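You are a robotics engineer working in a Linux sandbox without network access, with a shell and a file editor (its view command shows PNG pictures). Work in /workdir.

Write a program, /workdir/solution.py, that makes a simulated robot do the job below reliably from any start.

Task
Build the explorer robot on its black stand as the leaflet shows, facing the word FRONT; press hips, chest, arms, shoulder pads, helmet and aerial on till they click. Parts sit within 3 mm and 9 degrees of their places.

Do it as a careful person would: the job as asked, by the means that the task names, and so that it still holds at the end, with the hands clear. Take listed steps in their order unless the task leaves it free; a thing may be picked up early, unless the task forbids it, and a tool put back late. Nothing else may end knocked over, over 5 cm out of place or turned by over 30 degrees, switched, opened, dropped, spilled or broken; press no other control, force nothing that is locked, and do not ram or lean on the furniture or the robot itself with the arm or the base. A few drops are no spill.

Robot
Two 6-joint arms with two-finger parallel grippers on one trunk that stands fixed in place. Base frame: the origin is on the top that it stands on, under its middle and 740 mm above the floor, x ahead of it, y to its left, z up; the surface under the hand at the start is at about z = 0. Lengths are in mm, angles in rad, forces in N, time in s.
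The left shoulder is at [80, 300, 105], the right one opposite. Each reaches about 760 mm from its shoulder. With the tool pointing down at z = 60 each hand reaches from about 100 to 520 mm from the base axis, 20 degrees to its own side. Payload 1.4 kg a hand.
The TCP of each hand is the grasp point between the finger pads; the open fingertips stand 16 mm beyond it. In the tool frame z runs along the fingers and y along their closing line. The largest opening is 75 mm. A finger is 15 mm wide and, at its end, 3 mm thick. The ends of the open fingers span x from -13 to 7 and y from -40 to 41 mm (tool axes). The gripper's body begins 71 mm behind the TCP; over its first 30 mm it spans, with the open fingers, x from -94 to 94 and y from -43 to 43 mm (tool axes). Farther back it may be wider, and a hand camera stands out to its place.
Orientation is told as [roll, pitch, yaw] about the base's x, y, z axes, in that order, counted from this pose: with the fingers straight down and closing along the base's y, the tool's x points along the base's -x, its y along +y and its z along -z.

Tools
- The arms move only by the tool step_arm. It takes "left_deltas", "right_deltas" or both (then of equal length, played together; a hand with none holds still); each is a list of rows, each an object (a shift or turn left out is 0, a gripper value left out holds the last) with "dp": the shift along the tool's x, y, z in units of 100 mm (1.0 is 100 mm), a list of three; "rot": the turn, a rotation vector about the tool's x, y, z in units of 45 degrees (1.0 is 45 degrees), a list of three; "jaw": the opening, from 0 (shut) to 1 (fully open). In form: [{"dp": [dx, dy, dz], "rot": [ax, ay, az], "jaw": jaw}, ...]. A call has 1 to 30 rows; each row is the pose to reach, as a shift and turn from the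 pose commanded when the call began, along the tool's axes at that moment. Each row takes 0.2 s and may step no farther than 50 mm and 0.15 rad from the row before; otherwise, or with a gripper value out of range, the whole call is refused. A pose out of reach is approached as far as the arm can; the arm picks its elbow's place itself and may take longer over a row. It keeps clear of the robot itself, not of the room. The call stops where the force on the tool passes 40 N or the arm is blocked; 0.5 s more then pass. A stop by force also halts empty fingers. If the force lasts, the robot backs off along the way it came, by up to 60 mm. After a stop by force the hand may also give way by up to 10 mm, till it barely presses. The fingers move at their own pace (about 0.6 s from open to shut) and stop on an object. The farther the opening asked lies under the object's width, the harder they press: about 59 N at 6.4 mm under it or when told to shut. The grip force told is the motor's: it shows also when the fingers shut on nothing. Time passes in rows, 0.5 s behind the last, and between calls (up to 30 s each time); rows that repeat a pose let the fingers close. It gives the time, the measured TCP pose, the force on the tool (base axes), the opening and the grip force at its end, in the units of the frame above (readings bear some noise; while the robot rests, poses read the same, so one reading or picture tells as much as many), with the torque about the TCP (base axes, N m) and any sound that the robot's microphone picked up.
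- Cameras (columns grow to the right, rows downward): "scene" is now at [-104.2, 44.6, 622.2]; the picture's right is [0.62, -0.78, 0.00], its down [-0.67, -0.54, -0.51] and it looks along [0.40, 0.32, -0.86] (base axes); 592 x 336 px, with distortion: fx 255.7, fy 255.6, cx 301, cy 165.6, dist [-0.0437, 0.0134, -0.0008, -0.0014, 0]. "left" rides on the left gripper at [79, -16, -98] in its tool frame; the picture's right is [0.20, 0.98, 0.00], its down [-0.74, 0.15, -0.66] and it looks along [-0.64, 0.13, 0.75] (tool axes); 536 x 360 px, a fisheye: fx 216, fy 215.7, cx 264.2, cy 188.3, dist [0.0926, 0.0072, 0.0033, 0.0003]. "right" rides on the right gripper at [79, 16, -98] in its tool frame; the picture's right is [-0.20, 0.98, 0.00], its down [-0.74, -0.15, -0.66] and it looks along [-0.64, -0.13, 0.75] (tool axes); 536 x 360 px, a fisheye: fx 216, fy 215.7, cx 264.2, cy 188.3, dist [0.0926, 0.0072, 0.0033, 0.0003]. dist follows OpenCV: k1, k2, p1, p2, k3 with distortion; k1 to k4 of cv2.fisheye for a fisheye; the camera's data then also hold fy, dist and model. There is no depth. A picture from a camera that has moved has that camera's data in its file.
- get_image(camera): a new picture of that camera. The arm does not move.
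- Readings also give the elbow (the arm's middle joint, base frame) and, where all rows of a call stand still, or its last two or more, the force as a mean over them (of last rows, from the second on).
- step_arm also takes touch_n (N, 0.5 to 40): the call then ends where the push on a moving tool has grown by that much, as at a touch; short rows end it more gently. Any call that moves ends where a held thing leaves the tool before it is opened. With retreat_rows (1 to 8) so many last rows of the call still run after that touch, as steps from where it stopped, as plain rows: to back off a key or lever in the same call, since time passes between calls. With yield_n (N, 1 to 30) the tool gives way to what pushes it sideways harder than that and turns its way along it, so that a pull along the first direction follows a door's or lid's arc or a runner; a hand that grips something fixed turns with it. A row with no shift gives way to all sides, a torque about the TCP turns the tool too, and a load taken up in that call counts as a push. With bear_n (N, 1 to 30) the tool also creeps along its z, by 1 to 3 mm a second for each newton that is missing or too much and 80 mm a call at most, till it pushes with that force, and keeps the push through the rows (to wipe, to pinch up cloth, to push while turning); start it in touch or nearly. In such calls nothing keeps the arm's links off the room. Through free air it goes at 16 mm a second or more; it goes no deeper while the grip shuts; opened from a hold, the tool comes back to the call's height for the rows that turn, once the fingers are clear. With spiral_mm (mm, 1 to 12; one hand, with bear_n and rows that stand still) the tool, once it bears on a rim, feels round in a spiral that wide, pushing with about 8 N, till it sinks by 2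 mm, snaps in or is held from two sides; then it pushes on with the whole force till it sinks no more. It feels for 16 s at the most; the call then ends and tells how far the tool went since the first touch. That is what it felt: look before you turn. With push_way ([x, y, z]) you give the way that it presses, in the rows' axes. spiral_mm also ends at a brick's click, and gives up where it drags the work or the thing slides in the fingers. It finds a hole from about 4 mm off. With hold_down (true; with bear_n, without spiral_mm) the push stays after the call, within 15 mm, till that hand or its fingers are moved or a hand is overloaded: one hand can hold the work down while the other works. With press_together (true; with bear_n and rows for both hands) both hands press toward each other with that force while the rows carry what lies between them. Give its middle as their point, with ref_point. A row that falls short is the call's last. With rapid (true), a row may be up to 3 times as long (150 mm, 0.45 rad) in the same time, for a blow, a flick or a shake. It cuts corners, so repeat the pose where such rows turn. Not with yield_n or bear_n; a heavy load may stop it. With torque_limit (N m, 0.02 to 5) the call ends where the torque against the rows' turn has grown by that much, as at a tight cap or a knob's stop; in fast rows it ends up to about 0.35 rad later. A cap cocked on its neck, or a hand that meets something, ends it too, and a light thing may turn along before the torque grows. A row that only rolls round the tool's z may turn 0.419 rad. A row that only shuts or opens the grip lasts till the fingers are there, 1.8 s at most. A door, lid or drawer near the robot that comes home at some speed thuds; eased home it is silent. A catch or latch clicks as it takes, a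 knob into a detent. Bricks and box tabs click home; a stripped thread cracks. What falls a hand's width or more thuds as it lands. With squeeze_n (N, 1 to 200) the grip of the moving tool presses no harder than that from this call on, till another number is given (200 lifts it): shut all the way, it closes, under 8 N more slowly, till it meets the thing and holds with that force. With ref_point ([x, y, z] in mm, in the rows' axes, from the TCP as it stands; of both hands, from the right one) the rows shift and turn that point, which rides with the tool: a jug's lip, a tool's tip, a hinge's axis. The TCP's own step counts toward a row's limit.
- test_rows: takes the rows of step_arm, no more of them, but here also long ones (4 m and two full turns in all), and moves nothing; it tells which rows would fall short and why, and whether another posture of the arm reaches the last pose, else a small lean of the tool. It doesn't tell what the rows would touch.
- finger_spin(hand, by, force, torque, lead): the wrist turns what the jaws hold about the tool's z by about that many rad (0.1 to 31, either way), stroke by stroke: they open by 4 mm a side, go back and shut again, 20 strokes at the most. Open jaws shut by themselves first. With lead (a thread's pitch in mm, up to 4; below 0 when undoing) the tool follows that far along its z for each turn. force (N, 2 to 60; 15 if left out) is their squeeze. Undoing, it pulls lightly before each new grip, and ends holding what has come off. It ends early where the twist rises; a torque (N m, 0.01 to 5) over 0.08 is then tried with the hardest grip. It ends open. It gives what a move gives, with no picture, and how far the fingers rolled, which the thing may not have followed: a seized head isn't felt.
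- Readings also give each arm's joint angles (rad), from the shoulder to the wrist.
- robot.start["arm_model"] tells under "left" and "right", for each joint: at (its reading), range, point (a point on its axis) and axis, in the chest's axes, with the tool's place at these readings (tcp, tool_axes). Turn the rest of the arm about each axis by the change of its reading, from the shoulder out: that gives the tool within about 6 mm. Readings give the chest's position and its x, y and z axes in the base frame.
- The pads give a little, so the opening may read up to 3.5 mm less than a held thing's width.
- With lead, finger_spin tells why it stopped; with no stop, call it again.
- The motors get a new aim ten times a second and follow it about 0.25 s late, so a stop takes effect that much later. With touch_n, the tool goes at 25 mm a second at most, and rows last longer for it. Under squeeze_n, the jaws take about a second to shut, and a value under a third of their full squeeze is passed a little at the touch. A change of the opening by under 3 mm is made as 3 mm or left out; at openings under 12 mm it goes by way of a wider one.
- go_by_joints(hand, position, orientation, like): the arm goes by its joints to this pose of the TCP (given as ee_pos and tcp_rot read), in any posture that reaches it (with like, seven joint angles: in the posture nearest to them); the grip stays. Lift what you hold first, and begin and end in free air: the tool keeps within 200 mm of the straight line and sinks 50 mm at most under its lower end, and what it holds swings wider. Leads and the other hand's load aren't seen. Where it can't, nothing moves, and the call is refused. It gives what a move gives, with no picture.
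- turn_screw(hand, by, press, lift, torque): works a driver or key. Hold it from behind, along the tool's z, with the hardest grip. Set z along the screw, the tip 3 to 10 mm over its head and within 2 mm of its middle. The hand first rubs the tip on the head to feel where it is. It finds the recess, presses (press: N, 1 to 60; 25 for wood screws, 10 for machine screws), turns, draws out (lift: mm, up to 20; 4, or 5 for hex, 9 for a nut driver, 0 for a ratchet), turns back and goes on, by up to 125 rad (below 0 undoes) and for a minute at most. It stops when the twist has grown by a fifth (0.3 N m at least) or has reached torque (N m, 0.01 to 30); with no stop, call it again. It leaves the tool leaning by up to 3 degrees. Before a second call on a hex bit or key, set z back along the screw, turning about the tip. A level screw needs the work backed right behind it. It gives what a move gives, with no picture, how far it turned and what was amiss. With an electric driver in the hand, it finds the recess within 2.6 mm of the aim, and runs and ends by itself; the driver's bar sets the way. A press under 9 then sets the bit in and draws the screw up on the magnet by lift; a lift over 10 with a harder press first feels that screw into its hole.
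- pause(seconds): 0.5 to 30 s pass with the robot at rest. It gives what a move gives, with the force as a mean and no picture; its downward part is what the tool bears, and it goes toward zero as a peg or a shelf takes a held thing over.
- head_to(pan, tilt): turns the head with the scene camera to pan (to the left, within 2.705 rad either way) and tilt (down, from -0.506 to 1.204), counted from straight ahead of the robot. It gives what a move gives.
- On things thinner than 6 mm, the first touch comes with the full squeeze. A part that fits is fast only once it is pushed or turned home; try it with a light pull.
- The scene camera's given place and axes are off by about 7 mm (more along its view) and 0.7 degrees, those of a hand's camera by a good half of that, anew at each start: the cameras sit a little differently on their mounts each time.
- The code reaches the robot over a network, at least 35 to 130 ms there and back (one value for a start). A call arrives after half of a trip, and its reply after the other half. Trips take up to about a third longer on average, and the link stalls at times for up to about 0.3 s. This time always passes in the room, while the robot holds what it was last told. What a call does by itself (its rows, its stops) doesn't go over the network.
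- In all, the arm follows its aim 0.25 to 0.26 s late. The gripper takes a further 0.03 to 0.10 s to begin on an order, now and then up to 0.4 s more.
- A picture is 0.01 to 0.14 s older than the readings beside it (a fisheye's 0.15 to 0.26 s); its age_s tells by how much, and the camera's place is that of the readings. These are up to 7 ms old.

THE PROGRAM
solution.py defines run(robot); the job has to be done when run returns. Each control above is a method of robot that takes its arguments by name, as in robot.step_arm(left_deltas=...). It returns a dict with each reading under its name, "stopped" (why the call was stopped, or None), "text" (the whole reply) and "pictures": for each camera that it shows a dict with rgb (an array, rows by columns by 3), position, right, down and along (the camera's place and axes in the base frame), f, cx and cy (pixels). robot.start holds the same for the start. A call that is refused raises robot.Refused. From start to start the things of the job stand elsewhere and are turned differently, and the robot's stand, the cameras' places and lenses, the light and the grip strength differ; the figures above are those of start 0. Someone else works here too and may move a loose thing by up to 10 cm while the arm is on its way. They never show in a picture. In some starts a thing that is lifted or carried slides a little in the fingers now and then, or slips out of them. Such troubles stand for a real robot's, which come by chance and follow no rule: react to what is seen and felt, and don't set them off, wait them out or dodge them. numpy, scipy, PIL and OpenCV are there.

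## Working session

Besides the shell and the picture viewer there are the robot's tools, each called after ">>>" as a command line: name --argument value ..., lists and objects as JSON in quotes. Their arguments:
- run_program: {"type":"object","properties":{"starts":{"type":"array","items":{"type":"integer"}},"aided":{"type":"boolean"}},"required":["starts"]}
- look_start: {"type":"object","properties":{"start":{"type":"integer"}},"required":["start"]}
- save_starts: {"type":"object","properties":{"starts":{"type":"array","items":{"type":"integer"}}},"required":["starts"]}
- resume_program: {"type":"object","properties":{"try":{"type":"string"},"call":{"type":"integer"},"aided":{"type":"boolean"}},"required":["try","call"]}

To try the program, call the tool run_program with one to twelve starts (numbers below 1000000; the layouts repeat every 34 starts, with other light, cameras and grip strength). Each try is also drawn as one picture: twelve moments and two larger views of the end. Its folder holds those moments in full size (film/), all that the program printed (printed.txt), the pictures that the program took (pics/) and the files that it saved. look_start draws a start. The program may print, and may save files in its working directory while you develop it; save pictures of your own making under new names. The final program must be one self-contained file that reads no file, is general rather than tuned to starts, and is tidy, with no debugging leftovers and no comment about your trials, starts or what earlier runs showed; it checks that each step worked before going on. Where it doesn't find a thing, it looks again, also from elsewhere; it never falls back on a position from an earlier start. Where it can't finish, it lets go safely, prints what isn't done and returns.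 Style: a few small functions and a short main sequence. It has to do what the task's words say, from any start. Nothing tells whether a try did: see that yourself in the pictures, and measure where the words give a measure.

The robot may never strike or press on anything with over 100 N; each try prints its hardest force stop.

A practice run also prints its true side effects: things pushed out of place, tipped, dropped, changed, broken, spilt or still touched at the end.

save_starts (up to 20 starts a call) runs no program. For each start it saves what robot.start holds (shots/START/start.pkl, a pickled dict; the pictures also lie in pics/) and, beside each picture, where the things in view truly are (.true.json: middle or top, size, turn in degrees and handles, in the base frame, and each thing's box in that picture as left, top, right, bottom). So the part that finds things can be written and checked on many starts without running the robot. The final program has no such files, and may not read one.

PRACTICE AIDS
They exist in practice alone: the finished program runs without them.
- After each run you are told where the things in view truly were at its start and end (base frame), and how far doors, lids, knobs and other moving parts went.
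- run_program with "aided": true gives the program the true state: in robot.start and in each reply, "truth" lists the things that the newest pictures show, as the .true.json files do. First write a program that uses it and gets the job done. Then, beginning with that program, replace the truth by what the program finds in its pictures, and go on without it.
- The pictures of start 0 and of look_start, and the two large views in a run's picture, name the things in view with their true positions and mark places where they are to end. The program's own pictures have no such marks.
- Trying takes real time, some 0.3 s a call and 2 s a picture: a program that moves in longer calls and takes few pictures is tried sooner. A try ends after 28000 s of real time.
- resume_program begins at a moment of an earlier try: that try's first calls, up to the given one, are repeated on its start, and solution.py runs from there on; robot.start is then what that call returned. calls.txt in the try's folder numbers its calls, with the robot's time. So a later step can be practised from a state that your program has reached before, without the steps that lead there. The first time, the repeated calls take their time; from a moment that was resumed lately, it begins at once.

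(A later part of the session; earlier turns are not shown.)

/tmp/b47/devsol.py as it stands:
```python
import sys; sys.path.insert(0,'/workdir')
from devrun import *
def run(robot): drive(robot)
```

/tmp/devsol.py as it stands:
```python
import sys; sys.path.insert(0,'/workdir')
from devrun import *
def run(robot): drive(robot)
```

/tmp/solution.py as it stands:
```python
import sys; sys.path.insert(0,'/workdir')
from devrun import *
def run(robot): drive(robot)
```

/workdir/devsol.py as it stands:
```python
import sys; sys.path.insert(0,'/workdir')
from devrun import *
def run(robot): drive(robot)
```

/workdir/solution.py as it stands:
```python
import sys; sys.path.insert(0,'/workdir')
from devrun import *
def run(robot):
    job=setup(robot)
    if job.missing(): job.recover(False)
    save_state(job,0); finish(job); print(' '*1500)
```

```bash
cd /workdir && cp devsol.py solution.py && ls && wc -l *.py | tail -50
```

```text
__pycache__
arm.py
base.py
bench.py
bodypts.pkl
build.py
calib.py
cam.py
colours.pkl
dev.py
devrun.py
devsol.py
dry0.pkl
dry1.pkl
dry2.pkl
dry3.pkl
dry4.pkl
dry5.pkl
dry6.pkl
dry7.pkl
e1.py
e2.py
e3.py
e4.py
e5.py
e6.py
ed.py
exp.py
ffit.py
fit.py
g6.pkl
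idx.py
job.py
job_021.py
job_047.py
job_old.py
kin.py
kin0.py
kin_old.py
lg.py
look.py
m_aerial.pkl
m_backpack.pkl
m_boot.pkl
m_chest.pkl
m_finger.pkl
m_flag.pkl
m_helmet.pkl
m_hip.pkl
m_lantern.pkl
m_larm.pkl
m_pad.pkl
m_rack.pkl
m_rarm.pkl
m_shin.pkl
m_stand.pkl
m_tank.pkl
m_thigh.pkl
m_waist.pkl
mfit.py
mods.py
mont.py
off.py
parts.py
pics
plan.py
planner.py
planner_old.py
posed_006_start1.pkl
posed_012_start0.pkl
posed_012_start2.pkl
pr.sh
rp.py
runs
scene.py
shapes.py
shots
show.py
sm.sh
snd.py
solution.py
st.py
start0
sv0.pkl
sv1.pkl
sv2.pkl
sv3.pkl
sv4.pkl
sv5.pkl
sv6.pkl
sv7.pkl
t1.py
t10.py
t100.py
t101.py
t102.py
t103.py
t11.py
t12.py
t13.py
t14.py
t15.py
t16.py
t2.py
t20.py
t21.py
t22.py
t23.py
t24.py
t25.py
t26.py
t27.py
t28.py
t29.py
t3.py
t30.py
t31.py
t32.py
t33.py
t34.py
t35.py
t36.py
t37.py
t38.py
t39.py
t4.py
t40.py
t41.py
t42.py
t43.py
t44.py
t45.py
t46.py
t47.py
t48.py
t49.py
t5.py
t50.py
t51.py
t52.py
t53.py
t54.py
t55.py
t56.py
t57.py
t58.py
t59.py
t6.py
t60.py
t61.py
t62.py
t63.py
t64.py
t65.py
t66.py
t67.py
t68.py
t69.py
t7.py
t70.py
t71.py
t72.py
t73.py
t74.py
t75.py
t76.py
t77.py
t78.py
t79.py
t8.py
t80.py
t81.py
t82.py
t83.py
t84.py
t85.py
t86.py
t87.py
t88.py
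t9.py
t90.py
t91.py
t92.py
t93.py
t94.py
t95.py
t96.py
t97.py
t98.py
t99.py
util.py
v
why.py
zoom.py
zoom2.py
    12 t58.py
    10 t59.py
    26 t6.py
    10 t60.py
     6 t61.py
    21 t62.py
    16 t63.py
    10 t64.py
     5 t65.py
    14 t66.py
    12 t67.py
    11 t68.py
    15 t69.py
     9 t7.py
     7 t70.py
     9 t71.py
     8 t72.py
    11 t73.py
     7 t74.py
     4 t75.py
    10 t76.py
    19 t77.py
    16 t78.py
     9 t79.py
    14 t8.py
    12 t80.py
    17 t81.py
    24 t82.py
    13 t83.py
    10 t84.py
    13 t85.py
     8 t86.py
    13 t87.py
    19 t88.py
    22 t9.py
    12 t90.py
    12 t91.py
    14 t92.py
    11 t93.py
    11 t94.py
    17 t95.py
     9 t96.py
    42 t97.py
     8 t98.py
    21 t99.py
    15 util.py
    17 why.py
    22 zoom.py
     6 zoom2.py
  5697 total
```

```bash
cd /workdir && cat planner.py
```

```text
from bench import *

Plan = namedtuple("Plan", "cost first last width opening before ending goal rest")

def cheapest_chain(costs, tilts):
    """Costs are by pose (the start, the end, then any places on the table) and grasp. Gives the cost of the best way
    from start to end, and its pairs of pose and grasp. If there are places, it leads over one to three of them.

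    Places come in groups of tilts: a thing that is let go at any of them drops back into the first."""
    to_go, layers, ways = costs[1], [], []
    for _ in range(3 if len(costs) > 2 else 1):
        if len(costs) > 2:
            leaving = np.repeat(costs[2::tilts] + to_go, tilts, 0)
            arriving = costs[2:] + leaving.min(1)[:, None] + 10 + 4 * (np.arange(len(leaving)) % tilts > 0)[:, None]
            layers.insert(0, (arriving.argmin(0), leaving.argmin(1)))
            to_go = arriving.min(0)
        k = (costs[0] + to_go).argmin()
        total, way = costs[0, k] + to_go[k], [(0, k)]
        for place_of, grasp_from in layers:
            n = place_of[k]
            way += [(n + 2, k), (n - n % tilts + 2, grasp_from[n])]
            k = grasp_from[n]
        ways.append((total, way + [(1, k)]))
    return min(ways)

def pinch_quality(poses, filling, halves):
    """For tool poses: how unsure a pinch is, and the middle and width of the filling that it catches within half its opening.

    It is sure where the fingers touch the part well inside their edges, and right opposite each other."""
    (tip, back, front, *_), R = FINGER[0], np.float32(poses[:, :3, :3].transpose(2, 0, 1))
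    x, y, z = R @ np.float32(filling.T) - (R * np.float32(poses[:, :3, 3])).sum(-1, keepdims=True)
    depth = np.minimum(np.minimum(tip - z, z + 25), np.minimum(front - x, (x - back + .95 * (tip - z)) / 1.38))
    caught = (depth > 0) & (np.abs(y) < halves[:, None])
    low, high = np.where(caught, y, OPEN).min(1), np.where(caught, y, -OPEN).max(1)
    sides = [caught & (np.abs(y - end[:, None]) < 1.8) for end in (low, high)]
    shallow = sum(np.maximum(0, 8 - (depth * side).max(1)) for side in sides)
    skew = np.hypot(*[np.subtract(*[(v * side).sum(1) / (side.sum(1) + .01) for side in sides]) for v in (x, z)]) / (np.abs(high - low) + 5)
    return np.where((caught.sum(1) > 10) & (np.maximum(high, -low) < halves - 2), 1.3 * shallow + 8 * skew, 30), (low + high) / 2, high - low

def pinch_poses(thing, heading, far):
    """Tool poses of one heading that aim past the middle and both ends of a thing, each with half its opening.

    For a far thing they lean as far as keeps the camera off the table."""
    shape, found, size = thing.shape, [], thing.shape.high - thing.shape.low
    ends = apply(thing.pose, shape.middle + np.outer([0, -.35, .35], size * (X if thing.upright else size == size.max())))
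    for twist, most in [(twist, 78) for twist in range(-60, 51, 10)] if far else [(0, lean) for lean in (-15, 5, 25, 45)]:
        turns = np.array([tool(heading, lean) @ rz(np.radians(twist)) for lean in range(most, most - 39, -2)])
        aims = ends * [1, 1, 0] + rz(np.radians(heading)) @ X * most * .18
        lowest = (turns[:, 2] @ (WRIST.points - FINGERTIP).T).min(1)
        for height, spare in itertools.product(range(5, min(int(2 * thing.middle[2]) + 6, 44), 3), (4, 10)):
            R = turns[np.argmax(lowest + height > spare)]
            found += [(pose(R, aim + height * Z - R @ FINGERTIP), half) for aim, half in zip(aims, (OPEN / 2, 16, 16))]
    return map(np.array, zip(*found))

def within_reach(arm, poses):
    """The tool poses, drawn back as far as the arm's reach asks."""
    back = np.zeros_like(poses)
    back[:, :2, 3] = -unit(poses[:, :2, 2])
    for step in (24, 12, 6, 3, 1.5, .75, .4):
        beyond = margin(ik(inv(arm.cal.trunk()) @ (poses + (step - .4) * back)) - arm.cal.x[:6]) < .065
        poses = poses + beyond[:, None, None] * step * back
    return poses

class Planner(Bench):
    """Chooses grasps, and places on the table where a part can be gripped anew."""
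    known_pinches = {}

    def access(self, thing, at, G, width):
        """How the open hand gets at a thing that stands at a pose: cost, opening and the pose that it comes from."""
        others, T = self.obstacles(thing), at @ G
        q = self.arm.joints(T)
        for extra, need, cost in ((26, 5, 0), (16, 3, 1), (10, 1.5, 4)):
            opening = min(width + extra, OPEN)
            if margin(q) > .04 and clearance(self.arm, q, opening, others, floor=need + 1.5, far=need + .1) > need:
                before = way_out(self.arm, T, opening, others + [(thing.shape, at)], 1.4)
                if before is not None:
                    return cost, opening, before

    def release(self, thing, seat, G, width):
        """How far above its seat a part held thus has to be let go: cost and height."""
        others = self.obstacles(thing)
        free = lambda h: min(clearance(self.arm, self.arm.joints(seat.at(h) @ G), w, others, far=6) for w in (width, width + 8))
        poses = [seat.at() @ G, seat.at(seat.entry + 20) @ G, seat.at(seat.entry + 20) @ seat.kind.lean @ G]
        if comfort(self.arm, np.array(poses)).max() == np.inf or free(seat.entry) < 2:
            return None
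        for height in range(0, 1 if seat.click else min(53, int(seat.entry) - 6), 4):
            gap = free(height)
            if gap > (4 if height > 8 else 1.5) and way_out(self.arm, seat.at(height) @ G, width + 8, others, 1.4) is not None:
                return height / 15 + (6 - gap), height

    def choose(self, thing, end, finish, limit, places=(), tilts=1):
        """The first move of the best way that brings a thing to the pose end, where finish(G, width) has to agree to the grasp."""
        holds, spins, poses = grasps(thing.kind), thing.kind.spins, [thing.pose, end, *places]
        plain = np.array([g.G for g in holds])
        costs = np.array([[comfort(self.arm, T @ S @ plain) for S in spins] for T in poses], np.float32)
        costs += [g.drawback / 2 for g in holds]
        costs[1] *= 2 if places else 1
        least, found = costs.min(1), {}
        while len(found) < 4000:
            total, way = cheapest_chain(least, tilts)
            way = [(n, costs[n, :, k].argmin(), k) for n, k in way]
            unchecked = [link for link in way[-1:] + way if link not in found]
            if total > limit:
                return None
            if not unchecked:
                (_, i, k), (n, j, _) = way[:2]
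                return Plan(total, spins[i] @ plain[k], spins[j] @ plain[k], holds[k].width, *found[way[0]][1:], found[way[1]][1],
                            poses[n], poses[way[2][0] if places else n])
            n, i, k = link = unchecked[0]
            G, width = spins[i] @ plain[k], holds[k].width
            found[link] = holds[k].fits and (finish(G, width) if n == 1 else self.access(thing, poses[n], G, width))
            costs[link if holds[k].fits else (..., k)] += found[link][0] - (1 if places else .2) if found[link] else np.inf
            least[:, k] = costs[:, :, k].min(1)

    def plan_mount(self, thing, seat, limit=50):
        """A flag that cannot well be mounted the right way round is mounted as nearly so as can be."""
        plans = (self.choose(thing, way.at(way.entry), partial(self.release, thing, way), bound)
                 for bound in ((14, limit) if seat.kind is FLAG else (limit,)) for way in seat.turned(15) if self.nears(thing, way))
        return next(filter(None, plans), None)

    def nears(self, thing, seat):
        """Whether a flag that is in its fist would face better in this seat than it does now."""
        return not seat.yaw or seat.height_of(thing) is None or abs(seat.yaw) + .1 < abs(difference(thing.pose, self.seat().at())[5])

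    def plan_move(self, thing, goal):
        return self.choose(thing, goal, lambda G, width: self.access(thing, goal, G, width), 50)

    def plan_regrasp(self, thing, limit=120):
        """The move to a place on the table from which the thing will be easier to mount."""
        later, places = self.imagined(self.turn_of(thing), thing), self.places(thing)
        tasks = [(thing, seat.at(seat.entry), partial(later.release, thing, seat), limit) for seat in later.seat().turned(45) if places]
        plan = next(filter(None, (self.choose(*task, places) for task in tasks)), None)
        if plan or thing.upright or not places:
            return plan
        across = [unit(np.cross(Z, T[:3, 3] - BASE)) for T in places]
        return self.choose(*tasks[0], [U for T, axis in zip(places, across) for U in (T, thing.kind.tilted(T, axis), thing.kind.tilted(T, -axis))], 3)

    def spots(self, thing):
        """A few free places in front of the arm, the roomiest and handiest first."""
        trunk, found, spots = self.arm.cal.trunk(), [], []
        for radius, azimuth in itertools.product(range(170, 460, 35), range(-45, 44, 8)):
            p = apply(trunk, about_base(azimuth, radius, 0, 0)[:3, 3]) * [1, 1, 0]
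            column = p + [[0, 0, z] for z in (5, 30, 60, 120, 160)]
            room = min(shape.gap(T, column).min() for shape, T in self.obstacles(thing)) - thing.shape.radius
            if room > 8:
                found.append((min(room, 90) / 15 - abs(radius - 270) / 60 - abs(azimuth) / 20, tuple(p)))
        for _, spot in sorted(found, reverse=True):
            if all(np.linalg.norm(np.subtract(spot, other)) > 60 for other in spots):
                spots.append(spot)
        return spots[:4]

    def places(self, thing):
        """Poses in which the thing could be set down; one that stands is kept standing."""
        kind, spots = thing.kind, self.spots(thing)
        rests = [T for T, lean in kind.rests if (lean > .15 if T[2, 2] > .99 else lean > .11 and not thing.upright)][:2 if kind is FLAG else 8]
        return [pose(rz(yaw), spot) @ pose(p=-apply(T, kind.shape.middle) * [1, 1, 0]) @ T for spot in spots for T in rests
                for yaw in np.radians(np.arange(0, 360 / (kind.turns if T[2, 2] > .99 else 1), 20))]

    def imagined(self, steps, thing, alone=False):
        """The bench as it will be when so many steps are done; if alone, without loose parts but this thing."""
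        twin = copy.copy(self)
        twin.things, twin.built = list(self.things), list(self.built)
        while len(twin.built) < steps:
            part = Thing(twin.seat().kind, twin.seat().at())
            used = [t for t in twin.loose() if t.kind is part.kind and t is not thing][:1]
            twin.things = [t for t in twin.things if t not in used] + [part]
            twin.built.append(part)
        twin.things = [t for t in twin.things if not alone or t is thing or t not in twin.loose()]
        return twin

    def turn_of(self, thing):
        return next(k for k in range(len(self.built), len(STEPS)) if STEPS[k][0] is thing.kind)

    def radius(self, thing):
        return self.bearing(thing.middle)[1]

    def way_to(self, thing, limit=14):
        """A grasp that lifts the thing, or else a pinch that draws it nearer or out of a tight spot."""
        grasp = self.choose(thing, thing.pose, lambda G, width: (0, 0), limit)
        return grasp or (self.radius(thing) > 450 or limit > 14) and self.pinch(thing, limit)

    def pinches(self, thing):
        """Cost, tool pose and width of pinches that catch some of a thing between the fingertips, also if they come high, low or short."""
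        filling, found, far = apply(thing.pose, thing.kind.inside[:1000]), [], self.radius(thing) > 560
        for slant in range(-32, 33, 8) if far else range(-96, 97, 12):
            heading = self.bearing(thing.middle)[0] + slant
            poses, halves = pinch_poses(thing, heading, far)
            poses = within_reach(self.arm, poses)
            quality, middle, _ = pinch_quality(poses, filling, halves)
            poses[:, :3, 3] += middle[:, None] * poses[:, :3, 1]
            poses, halves = within_reach(self.arm, poses[quality < 16]), halves[quality < 16]
            quality, middle, widths = pinch_quality(poses, filling, halves)
            worst = np.max([pinch_quality(poses, filling + error, halves)[0] for error in (3 * Z, -3 * Z, rz(np.radians(heading)) @ X * 3)], 0)
            tilts, camera = np.abs(poses[:, 2, 1]), (poses[:, 2, :3] @ WRIST.points.T).min(1) + poses[:, 2, 3]
            finger = poses[:, 2] @ [*FINGERTIP, 1] - (widths / 2 + 12) * tilts
            stretch = np.maximum(0, .65 - ik(inv(self.arm.cal.trunk()) @ poses)[:, 2] + self.arm.cal.x[2])
            costs = (quality + worst) / 2 + widths / 10 * tilts + abs(slant) / 20 + np.maximum(0, 10 - camera) / 5 + np.maximum(0, 9 - finger) / 2 + 10 * stretch
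            found += itertools.compress(zip(costs, poses, widths), (np.abs(middle) < 2.5) & (finger > 4) & (widths < OPEN - 20))
        return found

    def pinch(self, thing, limit):
        """The best free pinch; the plan's last pose is where the tool draws the thing to."""
        arm, key = self.arm, thing.pose.tobytes()
        if key not in self.known_pinches:
            self.known_pinches[key] = self.pinches(thing)
        free = lambda q, opening, others, need: margin(q) > .05 and clearance(arm, q, opening, others, far=need + .1, floor=need - 2) > need
        options = [(cost + arm.dislike(T[None])[0] / 2, T, width) for cost, T, width in self.known_pinches[key] if cost < limit]
        for cost, T, width in sorted(options, key=lambda option: option[0]):
            if free(arm.joints(T), width + 20, self.obstacles(), 2):
                way = between(T, pose(p=(140 if self.radius(thing) > 450 else 85) * unit((T[:3, 0] - T[:3, 2] * 2 * T[2, 0] ** 2) * [1, 1, 0])) @ T, 14.1)
                way = list(itertools.takewhile(lambda U: free(arm.joints(lifted(U, 5)), width + 20, self.obstacles(thing), 4), way))
                before = way_out(arm, T, width + 20, self.obstacles(), 2)
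                if before is not None and len(way) > 4:
                    return Plan(cost, inv(thing.pose) @ T, inv(thing.pose) @ way[-2], width, width + 20, before, None, None, None)

    def blocker(self, thing):
        """The nearest loose part that keeps the hand from a thing."""
        plan = self.imagined(len(self.built), thing, True).way_to(thing, 25)
        poses = [thing.pose @ plan.first, thing.pose @ plan.last, plan.before] if plan else []
        blockers = [t for t in self.loose() if t is not thing
                    and any(clearance(self.arm, self.arm.joints(T), plan.opening, [(t.shape, t.pose)], floor=20) < 6 for T in poses)]
        return min(blockers, key=self.radius, default=None)
```

```bash
cd /workdir && cat job.py
```

```text
from planner import *

class Handler(Planner):
    """Picking parts up, putting them down, and bringing them within easy reach."""

    def measure(self, thing, span=6):
        """Fits a thing that stands about where it is thought to, or has tipped over there, in a new picture; tells if it is there."""
        pic, was = self.look(), thing.pose
        others = self.near(thing, [pic])
        views = [View(pic, others)]
        quality = settle_any_way(thing, views, others, span)
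        if quality < .16 and self.on_table(thing):
            twin, better = match([thing.kind], thing.middle, views, others, 12, True)
            note("  other rest", quality, better, twin and twin.pose[2, :3])
            if better > max(1.6 * quality, .12):
                thing.pose, quality = twin.pose, better
        note("  seen", thing.kind.name, quality, difference(thing.pose, was) * [1, 1, 1, 57, 57, 57])
        if thing.kind in (FLAG, LANTERN) and thing.upright:
            self.fit_rod(thing, pic, others)
        if thing.kind.round:
            thing.pose = thing.pose @ pose(rz(rotvec(inv(thing.pose) @ was)[2]))
        thing.pose = thing.pose if quality > .025 else was
        return quality > .025

    def fit_rod(self, thing, pic, others):
        """A rod that stands has its foot in a hole of the rack or in a fist; the picture then tells how it leans."""
        holes = [self.seat().at()[:3, 3]]
        for rack in self.all(RACK):
            holes += list(apply(refine(rack.shape, rack.pose, [pic], np.diag([.3, .3, 1e4, 1e7, 1e7, 1e3]))[0], RACK_HOLES))
        for hole in holes:
            if np.linalg.norm(hole - thing.pose[:3, 3]) < 9:
                T = search(thing.shape, pose(thing.pose[:3, :3], hole), [pic], np.eye(6)[3:5], (.08, .08), others, hole)
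                T, share, _ = refine(thing.shape, T, [pic], np.diag([5, 5, 20, 300, 300, 3]), others)
                note("  rod", share, difference(T, thing.pose) * [1, 1, 1, 57, 57, 57], T[:3, 3] - hole, T[:3, 2])
                thing.pose = T

    def approach(self, thing, planner):
        """Brings the open hand before a thing and measures it from there, till the plan holds for where it truly is."""
        for _ in range(3):
            plan, was = planner(), thing.pose
            if not plan:
                raise Trouble(f"there is no way to grip the {thing.kind.name}")
            note("  plan", plan.cost, "w", plan.width, "lean", np.degrees(np.arctan2(-plan.before[2, 0], -plan.before[2, 2])))
            self.doing = [was @ plan.first]
            self.travel(plan.before, plan.opening)
            if not self.measure(thing) or self.stale:
                raise Trouble(f"the {thing.kind.name} or a part near it is not where it was")
            if np.abs(difference(thing.pose, was) / [5, 5, 5, .15, .15, .15]).max() < 1:
                return plan
        raise Trouble(f"the {thing.kind.name} cannot be measured")

    def grip(self, thing, planner):
        arm, plan = self.arm, self.approach(thing, planner)
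        self.doing = [thing.pose @ plan.first, plan.goal @ plan.last]
        arm.reach(self.doing[0])
        if thing.kind is FLAG:
            arm.jaw(plan.width - 7, 5)
        arm.jaw(plan.width - 7)
        if not arm.holds() or abs(arm.width + 1 - plan.width) > 3.5:
            raise Trouble(f"the grip on the {thing.kind.name} is wrong")
        pic = self.look()
        was, y = thing.pose, unit(pic.tool[:3, 1] * [1, 1, 0])
        info, ahead = thing.freedom.copy(), np.cross(y, Z)
        info[:3, :3] += 8 * np.outer(ahead, ahead)
        thing.pose = pose(p=y * ((pic.tool - was @ plan.first)[:3, 3] @ y)) @ was
        others = self.near(thing, [pic])
        if thing.kind is FLAG:
            face(thing, [View(pic, others)], 48)
        thing.pose, share, _ = refine(thing.shape, thing.pose, [pic], info, others)
        self.held, self.in_hand = thing, inv(pic.tool) @ thing.pose @ plan.first @ inv(plan.last)
        note("  gripped", arm.width - plan.width, "share", share, "in hand", difference(self.in_hand, inv(plan.last)) * [1, 1, 1, 57, 57, 57])
        return plan

    def lift(self):
        self.arm.rise(45 if self.held.pose[2, 3] > 2 and self.held.upright else 25)

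    def fit_held(self, pic, free=True):
        """Measures anew where the held part lies in the hand; while it hangs free, it may have slid down or swung between the fingers."""
        shape, T = self.held.shape, pic.tool @ self.in_hand
        self.held.pose, others, hinge = T, self.near(self.held, [pic]), pic.tool[:3, 1]
        grip, ray = inv(self.in_hand)[:3, 3], unit(pic.tool[:3, 3] - pic.pose[:3, 3])
        firm = np.diag([1, 1, 1, 1e5, 1e5, 1e5])
        firm[:3, :3] += (1.5 if free else 200) * np.outer(ray, ray)
        loose = firm.copy()
        loose[:3, :3] += 200 * np.outer(ray, ray)
        loose[3:, 3:] -= (1e5 - 50) * np.outer(hinge, hinge)
        U, share, count = refine(shape, T, [pic], firm, others, grip)
        if free:
            V = search(shape, T, [pic], np.array([np.r_[np.cross(ray, hinge), 0 * Z], np.r_[0 * Z, hinge]]), (10, .25), others, pic.tool[:3, 3], 12)
            V, better, edges = refine(shape, V, [pic], loose, others, grip)
            if better > 1.45 * share and edges > 50:
                note("  SLID", share, better, count, edges, difference(V, T) * [1, 1, 1, 57, 57, 57])
                U, share = V, better
        self.held.pose, self.in_hand = U, inv(pic.tool) @ U
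        pic.blockers = pic.blockers + [(shape, U)]
        if share < .08 and count > 50 and free:
            raise Trouble(f"the {self.held.kind.name} has shifted in the hand")
        note("  H", share, count)

    def let_go(self, T, opening):
        arm, thing = self.arm, self.held
        thing.pose, self.held = T, None
        arm.send([arm.aim] * 2, opening)
        self.draw_back(thing)

    def draw_back(self, *touched):
        arm = self.arm
        for need in (1.4, 0, -2):
            out = way_out(arm, arm.tool(), arm.width, self.obstacles(*touched * (need < 1)), need)
            if out is not None:
                return arm.slide(out)
        arm.follow(np.linspace(arm.q, way_clear(arm, self.obstacles()), 6)[1:])

    def put_down(self, goal, opening, rest):
        self.arm.slide(lifted(goal, -1.5) @ inv(self.in_hand), 4)
        self.let_go(rest, opening)

    def move(self, thing, goal, rest):
        plan = self.grip(thing, lambda: self.plan_move(thing, goal))
        self.lift()
        self.travel(lifted(goal, 18) @ inv(self.in_hand))
        self.fit_held(self.look())
        self.put_down(goal, plan.ending, rest)
        if not self.measure(thing):
            raise Trouble(f"the {thing.kind.name} does not stand where it was put")

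    def set_aside(self):
        """Puts the held part down wherever that is easiest."""
        thing, G = self.held, inv(self.in_hand)
        places = self.places(thing) or self.places(Thing(thing.kind, pose(rx(1))))
        places = np.reshape([T @ S for T in places for S in thing.kind.spins], (-1, 4, 4))
        costs = comfort(self.arm, places @ G)
        places = [places[k] for k in np.argsort(costs)[:60] if costs[k] < np.inf]
        for spot, lean in itertools.product(self.spots(thing), (30, 45, 15, 60)):
            T = pose(tool(self.bearing(np.array(spot))[0], lean), spot) @ self.in_hand
            places.append(lifted(T, -apply(T, thing.shape.points)[:, 2].min()))
        for place in places:
            access = self.access(thing, place, G, self.arm.width)
            if access and self.way(lifted(place, 18) @ G):
                self.travel(lifted(place, 18) @ G)
                return self.put_down(place, access[1], place)
        raise Trouble(f"there is no place for the {thing.kind.name}")

    def inspect(self, thing):
        """Finds a thing anew from near by; gives it as it now is."""
        kind, was = thing.kind, set(self.things) - {thing}
        self.take_stock(self.look_at(thing.middle), True, [thing])
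        found = [t for t in self.all(kind) if t not in was]
        if not found:
            raise Trouble(f"the {kind.name} is not where it was")
        return found[0]

    def drag(self, thing):
        """Draws a thing nearer by a pinch, and finds it again."""
        arm, thing = self.arm, self.inspect(thing)
        plan = self.pinch(thing, 25)
        if not plan:
            raise Trouble(f"the {thing.kind.name} is out of reach")
        first, last = self.doing = thing.pose @ plan.first, thing.pose @ plan.last
        self.travel(plan.before, plan.opening)
        self.look()
        if self.stale:
            raise Trouble(f"the {thing.kind.name} or a part near it is not where it was")
        arm.creep(first)
        note("  crept", apply(arm.tool(), FINGERTIP) - apply(first, FINGERTIP))
        arm.jaw(0, 5)
        note("  pinch", thing.kind.name, plan.cost, "tilt", first[2, 1], "tip z", apply(first, FINGERTIP)[2], plan.width, arm.width, "by", np.linalg.norm((last - first)[:3, 3]),
             "miss", apply(arm.tool(), FINGERTIP) - apply(first, FINGERTIP))
        if arm.width > 1.5:
            with suppress(Trouble):
                arm.jaw(0, 15)
                arm.follow([arm.q - [0, .015, 0, 0, 0, 0]])
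                arm.slide(lifted(last, 10))
                arm.slide(last)
            note("  carried", arm.width, arm.reply["left_gripper_force"], apply(arm.tool(), FINGERTIP) - apply(last, FINGERTIP))
            thing.pose = arm.tool() @ inv(plan.first)
        else:
            arm.shunned.append(first)
        arm.jaw(plan.opening)
        self.draw_back(thing)
        self.inspect(thing)

    def hidden(self, T, place):
        """The share of a place and its surroundings that the fingers or things hide from the camera of the tool at T."""
        eye = (T @ LENS)[:3, 3]
        rays = place + np.vstack([0 * Z, 18 * np.eye(3), -18 * np.eye(3)]) - eye
        nearest = np.min([shape.cast(U, eye, unit(rays))[0] for shape, U in [(gripper(OPEN), T), *self.obstacles()[:-1]]], 0)
        return np.mean(nearest < np.linalg.norm(place - eye) - 35)

    def look_at(self, place):
        """Two pictures of a place, from the left and from the right."""
        arm, (azimuth, radius), pics = self.arm, self.bearing(place), []
        for side in (-1, 1):
            poses = [arm.cal.trunk() @ about_base(azimuth + side * shift, max(min(radius, 660) - back, 130), place[2] + up, lean)
                     for shift, back, up, lean in self.dice.uniform((4, 0, 20, 0), (14, 130, 170, 45), (400, 4))]
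            poses = [T for T in poses if margin(arm.joints(T)) > .1 and unit(apply(inv(T @ LENS), place))[2] > .85]
            free = (T for T in sorted(poses, key=lambda T: self.hidden(T, place) + np.linalg.norm((T @ LENS)[:3, 3] - place) / 1000)
                    if clearance(arm, arm.joints(T), OPEN, self.obstacles(), far=26) > 25)
            for T in itertools.islice(free, 4):
                if self.way(T, OPEN):
                    self.travel(T, OPEN)
                    pics.append(self.look())
                    break
        return pics

    def fetch(self, thing, limit=120, depth=0):
        """One move that helps to get a thing to a handy place: its own, or that of a part in the way. Tells if there was one."""
        plan = self.way_to(thing)
        blocker = None if plan or depth > 2 else self.blocker(thing)
        if blocker and self.fetch(blocker, depth=depth + 1):
            return True
        plan = plan or self.way_to(thing, 25)
        if plan and plan.goal is not None:
            plan = self.plan_regrasp(thing, limit) or not thing.upright and limit > 100 and self.pinch(thing, 25)
        if plan and plan.goal is None:
            self.drag(thing)
        elif plan:
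            self.move(thing, plan.goal, plan.rest)
        return bool(plan)

    def look_ahead(self):
        """Once the legs are on, fetches the far parts before the growing figure stands in the arm's way."""
        step = len(self.built)
        for kind, *_ in STEPS[step + 1:] if step > 5 else ():
            for _ in range(8):
                far = [t for t in self.loose() if t.kind is kind and self.radius(t) > 470 and (
                    self.turn_of(t) > 9 and (step > 8 or self.way_to(t, 10)) or not self.imagined(step + 1, t, True).way_to(t, 10))]
                if not (far and self.fetch(far[0])):
                    break

# Where a part is set down to find its peg or hole, try by try: ahead of and beside the measured place.
LANDINGS = [(0, 0), (0, 0), (2.5, 0), (0, -1.3), (0, 1.3), (-3, 0), (5, 0), (3, -1.4), (3, 1.4), (0, -2.7), (0, 2.7), (-3, -1.4), (-3, 1.4), (-6, 0)]

class Job(Handler):
    """Mounting the parts, step by step."""
    mended = given_up = 0  # pops that have been seen to, and clicks that would not come

    def level(self, seat):
        """Where the held part's mouth is, from its place on the figure."""
        return apply(inv(seat.at()) @ self.arm.tool() @ self.in_hand, seat.kind.mouth) - seat.kind.mouth

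    def sight(self, seat, free=True):
        """Measures the held part and the part that takes it in one picture; where little of that shows, the whole figure."""
        pic, parts, place = self.look(), [seat.support], seat.support.pose
        self.fit_held(pic, free)
        T, share, count = locate(seat.support.shape, place, pic, seat.at()[:3, 3], self.near(seat.support, [pic]))
        if share < .12 or count < (40 if share > .28 else 80):
            note("  WHOLE", share, count, difference(T, place)[[0, 1, 2, 5]] * [1, 1, 1, 57])
            parts = self.all(STAND) + self.built
            figure = Shape(*[(paint, apply(inv(place) @ t.pose, np.array(points))) for t in parts for paint, points in t.shape.solids])
            T, share, count = locate(figure, place, pic, seat.at()[:3, 3])
        if share < .08:
            raise Trouble("the figure is not where it was")
        for part in parts:
            part.pose = moved(part.pose, difference(T, place) @ LEVEL.T @ LEVEL, place[:3, 3])
        self.arm.fix = lifted(self.arm.fix, place[2, 3] - T[2, 3])
        note("  S", share, count, difference(T, place)[[0, 1, 2, 5]] * [1, 1, 1, 57], "at", self.level(seat) - [0, 0, seat.entry],
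             "rot", rotvec(inv(seat.at()) @ self.arm.tool() @ self.in_hand) * 57)

    def engage(self, seat, ahead, aside):
        """Sets the held part down just short of its place and slides it outward till it drops in. Tells if it did."""
        arm, kind, entry, out = self.arm, seat.kind, seat.entry, self.arm.outward()
        side, sunk = np.cross(Z, out), lambda: entry - self.level(seat)[2]
        start = lambda: pose(p=(ahead - 3) * out + aside * side) @ seat.at(entry) @ kind.lean
        arm.slide(lifted(start(), 6) @ inv(self.in_hand), 5)
        self.sight(seat)
        point = apply(self.in_hand, kind.mouth)
        landing = apply(start(), kind.mouth) - apply(arm.tool(), point)
        arm.steer(point, landing + np.vstack([np.linspace(3 * Z, -5 * Z, 5), np.linspace(0 * out, 7.5 * out, 13) - 6.5 * Z]))
        first = self.level(seat) - [0, 0, entry]
        arm.steer(point, np.outer(np.sin(np.arange(1, 9) * np.pi / 3), 2 * side) - np.linspace(3 * Z, min(9, entry + 1 - sunk()) * Z, 8))
        note("  engaged", first, self.level(seat) - [0, 0, entry], np.array(arm.reply["left_wrist_force"]))
        if sunk() > 4:
            self.sight(seat, False)
        return sunk() > 4

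    def thread(self, seat):
        """Carries the held part to its peg or hole and gets it started there."""
        self.lift()
        self.travel(seat.at(seat.entry + 20) @ seat.kind.lean @ inv(self.in_hand))
        self.sight(seat)
        for ahead, aside in LANDINGS:
            if self.engage(seat, ahead, aside):
                return
            self.arm.rise(seat.entry + 8 - self.level(seat)[2], 4)
        raise Trouble(f"the {seat.kind.name} does not find its place")

    def unclicked(self, steps):
        """How many joints of so many steps are not heard to be home."""
        return max(0, sum(step[-1] for step in STEPS[:steps]) - self.arm.snaps + self.arm.pops)

    def press(self, point, steps):
        """Presses down on a point of the tool, harder and harder, till the joints of so many steps have clicked or one pops.

        A push on a shoulder aims between the legs, also while it eases, so as not to lever the hips off."""
        arm, stand, pops = self.arm, self.all(STAND)[0].pose, self.arm.pops
        aside = apply(inv(stand) @ arm.tool(), point)[0]
        base, way = arm.aim.copy(), .1 * arm.outward() - .4 * np.sign(aside) * (abs(aside) > 20) * stand[:3, 0] - Z
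        for force in (12, 19, 24, 28, 32, 37, 42, 45):
            arm.push(base, point, force * way)
            if not self.unclicked(steps) or arm.pops > pops:
                break
        note("  press", force, np.array(arm.reply["left_wrist_force"]), arm.snaps, arm.pops)
        arm.push(base, point, .3 * force * way)
        arm.send([base] * 2)

    def poke(self, thing):
        """Presses a pad home with the fingertips, or an arm with one on either side of its peg; a gripped arm would lever the hips off."""
        arm, corner, gap = self.arm, np.array([FINGER[0][2], 0, FINGER[0][0]]), 0 if thing.kind is PAD else 10
        top = thing.pose @ pose(p=thing.shape.high * Z)
        poses = np.array([top @ pose(tool(heading, lean)) @ pose(p=-corner) for heading in (0, 90, 180, 270) for lean in range(12, 49, 4)])
        costs = comfort(arm, poses) + comfort(arm, lifted(poses, 25)) + 8 * np.abs(poses[:, :3, 1] @ top[:3, 0])
        costs += [np.inf if clearance(arm, arm.joints(lifted(T, 15)), gap + 6, self.obstacles()) < 1 else 0 for T in poses]
        if costs.min() == np.inf:
            raise Trouble(f"there is no way to press the {thing.kind.name}")
        T = poses[costs.argmin()]
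        self.travel(lifted(T, 27), gap + 6)
        self.look()
        arm.slide(lifted(T, 5), 5)
        short = lambda: top[:3, 3] - apply(arm.tool(), corner)
        arm.steer(corner, np.linspace(0, short() + 4 * Z, 4)[1:])
        note("  poke", costs.min(), T[2, 2], apply(inv(top) @ arm.tool(), corner))
        arm.jaw(gap)
        arm.steer(corner, np.linspace(0, short() - Z, 4)[1:])
        note("  poke", apply(inv(top) @ arm.tool(), corner))
        if np.linalg.norm(short()) > 5:
            raise Trouble(f"the fingertips miss the {thing.kind.name}")
        self.press(corner, len(self.built))
        arm.slide(lifted(T, 27))

    def reseat(self, thing):
        """Lifts a part of the figure a little, so that a joint that has popped can catch again, and presses it down."""
        arm, place = self.arm, thing.pose
        try:
            plan = self.grip(thing, lambda: self.choose(thing, thing.pose, lambda G, width: np.hypot(*G[:2, 3]) < 13 and (0, 0), 50))
        finally:
            thing.pose = place
        T = arm.tool()
        for height in (6, 1):
            arm.slide(lifted(T, height), 2)
        self.press(apply(self.in_hand, thing.kind.mouth), len(self.built))
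        self.let_go(place, plan.width + 8)

    def secure(self):
        """Sees to the clicks that are still due: after a pop it reseats the trunk, else it presses the last part again."""
        pressed = [thing for thing, step in zip(self.built, STEPS) if step[-1]]
        for attempt in range(5):
            if self.unclicked(len(self.built)) <= self.given_up:
                break
            pops = self.arm.pops
            if pops > self.mended:
                self.reseat([thing for thing in pressed if thing.kind in (HIPS, CHEST, HELMET)][-1])
                self.mended = pops
            elif pressed[-1].kind in (LEFT_ARM, RIGHT_ARM) or pressed[-1].kind is PAD and attempt % 2 == 0:
                self.poke(pressed[-1])
            else:
                self.reseat(pressed[-1])
        self.given_up, self.mended = self.unclicked(len(self.built)), self.arm.pops

    def mount(self, thing, seat):
        arm, started = self.arm, seat.height_of(thing) is not None
        plan = self.grip(thing, lambda: self.plan_mount(thing, seat))
        if thing.kind is FLAG:
            ways = ((way, self.release(thing, way, inv(self.in_hand), plan.width)) for way in seat.turned(6))
            seat, plan = next(((way, plan._replace(ending=release[1])) for way, release in ways if release), (seat, plan))
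            note("  turn", np.degrees(seat.yaw), plan.ending)
        if not started:
            self.thread(seat)
        top = min(self.level(seat)[2], seat.entry - 7)
        for height in np.linspace(top, plan.ending, int(abs(top - plan.ending) / 40) + 2)[1:]:
            arm.slide(pose(p=-.8 * arm.outward()) @ seat.at(height) @ inv(self.in_hand), 6)
            note("  down", self.level(seat), np.array(arm.reply["left_wrist_force"]), "rot", rotvec(inv(seat.at()) @ self.arm.tool() @ self.in_hand) * 57)
        if seat.click and thing.kind not in (LEFT_ARM, RIGHT_ARM):
            self.press(apply(self.in_hand, thing.kind.mouth), len(self.built) + 1)
        self.let_go(seat.at(), plan.width + 8)
        self.check(thing, seat)

    def check(self, thing, seat):
        """Looks whether a part sits in its place; if so, the step is done."""
        pic = self.look()
        others = self.near(thing, [pic])
        T = search(thing.shape, seat.at(), [pic], np.eye(6)[[2]], [12], others, steps=12)
        T, share, _ = refine(thing.shape, T, [pic], np.diag([3, 3, .1, 1e4, 1e4, 30]), others)
        off = difference(T, seat.at())
        note("  mounted", share, off * [1, 1, 1, 57, 57, 57])
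        low = off[2] < 2.5 + 2 * (seat.click + self.unclicked(len(self.built)))
        thing.pose = seat.at(0 if low else off[2]) @ pose(rz(off[5] * (not thing.kind.round)))
        if share < .08 or not low:
            raise Trouble(f"the {thing.kind.name} is not home")
        if thing.kind is not FLAG or self.faces_right(thing, pic):
            self.built.append(thing)

    def faces_right(self, flag, pic):
        """Measures from three sides which way the flag's cloth points."""
        pics = [pic] + self.look_at(apply(flag.pose, CLOTH.middle * Z))
        others = self.near(flag, pics)
        face(flag, [View(pic, others) for pic in pics], 180)
        flag.pose = refine(flag.shape, flag.pose, pics, np.diag([3, 3, 3, 1e4, 1e4, 30]), others)[0]
        note("  faces", len(pics), np.degrees(difference(flag.pose, self.all(STAND)[0].pose)[5]))
        return abs(difference(flag.pose, self.all(STAND)[0].pose)[5]) < np.radians(5.5)

    def build(self):
        """Mounts the next part, fetching it first if it cannot be mounted from where it is."""
        self.look_ahead()
        for limit in (12, 16, 16, 20, 30, 30, 30, 30):
            seat = self.seat()
            parts = [t for t in self.loose() if t.kind is seat.kind]
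            started = [t for t in parts if seat.height_of(t) is not None]
            options = [(self.plan_mount(t, seat, 30), t) for t in started or parts]
            if not options:
                raise Trouble(f"no {seat.kind.name} is to be seen")
            plan, thing = min(options, key=lambda o: o[0].cost if o[0] else 99 - o[1].upright)
            if plan and (started or plan.cost < limit or not self.fetch(thing, 2 * plan.cost)):
                self.mount(thing, seat)
            if thing in self.built:
                return
            if not plan and (started or not self.fetch(thing)):
                break
        raise Trouble(f"the {seat.kind.name} cannot be brought to its place")

    def free_hand(self):
        """Puts down what the hand holds, and takes the hand away from things."""
        arm, thing = self.arm, self.held
        if thing in self.built:
            return self.let_go(thing.pose, arm.width + 9)
        if thing and arm.holds():
            thing.pose = arm.tool() @ self.in_hand
            if self.seat().height_of(thing) is None:
                if clearance(arm, arm.q, arm.width, self.obstacles(), (thing.shape, self.in_hand), 16) < 15:
                    arm.rise(20)
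                return self.set_aside()
            return self.let_go(thing.pose, arm.width + 9)
        if thing:
            self.things.remove(thing)
            self.held = None
        if clearance(arm, arm.q, arm.width, self.obstacles(), far=16) < 15:
            arm.jaw(max(arm.opening, arm.width + 12))
            self.draw_back(*self.loose())

    def recover(self, doubt):
        """Frees the hand and looks at everything again, the place of the next part too; in doubt, that part is sought anew."""
        self.free_hand()
        if not self.all(STAND):
            self.survey([])
        if not self.all(STAND):
            raise Trouble("the stand is not to be seen")
        seat = self.seat()
        self.survey(self.look_at(apply(seat.at(seat.entry / 2), seat.kind.shape.middle)), doubt and seat.kind)
        for thing in self.all(seat.kind):
            if thing not in self.built and thing.kind is not FLAG and (seat.height_of(thing) or 9) < 2.5:
                thing.pose = seat.at()
                return self.built.append(thing)

    def complete(self, step):
        """Does one step of the leaflet, trying again after any trouble. Tells whether it is done."""
        self.arm.shunned = []
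        for attempt in range(10):
            try:
                self.doing = []
                if attempt or self.stale or self.missing():
                    self.recover(attempt % 3 == 2)
                if len(self.built) == step:
                    self.build()
                self.secure()
                return True
            except Exception as trouble:
                print(f"step {step + 1}: {trouble}")
                note(*[] if isinstance(trouble, Trouble) else [__import__("traceback").format_exc()])
                self.arm.shunned += self.doing
        return len(self.built) > step

    def leave(self):
        """Lets go, takes the hand well clear, and tells what is not done."""
        room = lambda T: clearance(self.arm, self.arm.joints(T), OPEN, self.obstacles(), far=70)
        for T in sorted((self.arm.cal.trunk() @ about_base(*place) for place in SURVEY), key=room, reverse=True)[:4]:
            with suppress(Trouble):
                self.free_hand()
                self.travel(T, OPEN)
                break
        undone = [step[0].name for step in STEPS[len(self.built):]]
        if undone:
            print("not mounted:", ", ".join(undone))
        elif self.unclicked(len(STEPS)):
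            print("not done: a joint has not been heard to click home")
        else:
            print("the explorer robot is built")

def run(robot):
    job = Job(robot)
    job.first_survey()
    for step in range(len(STEPS)):
        if not job.complete(step):
            break
    job.leave()
```

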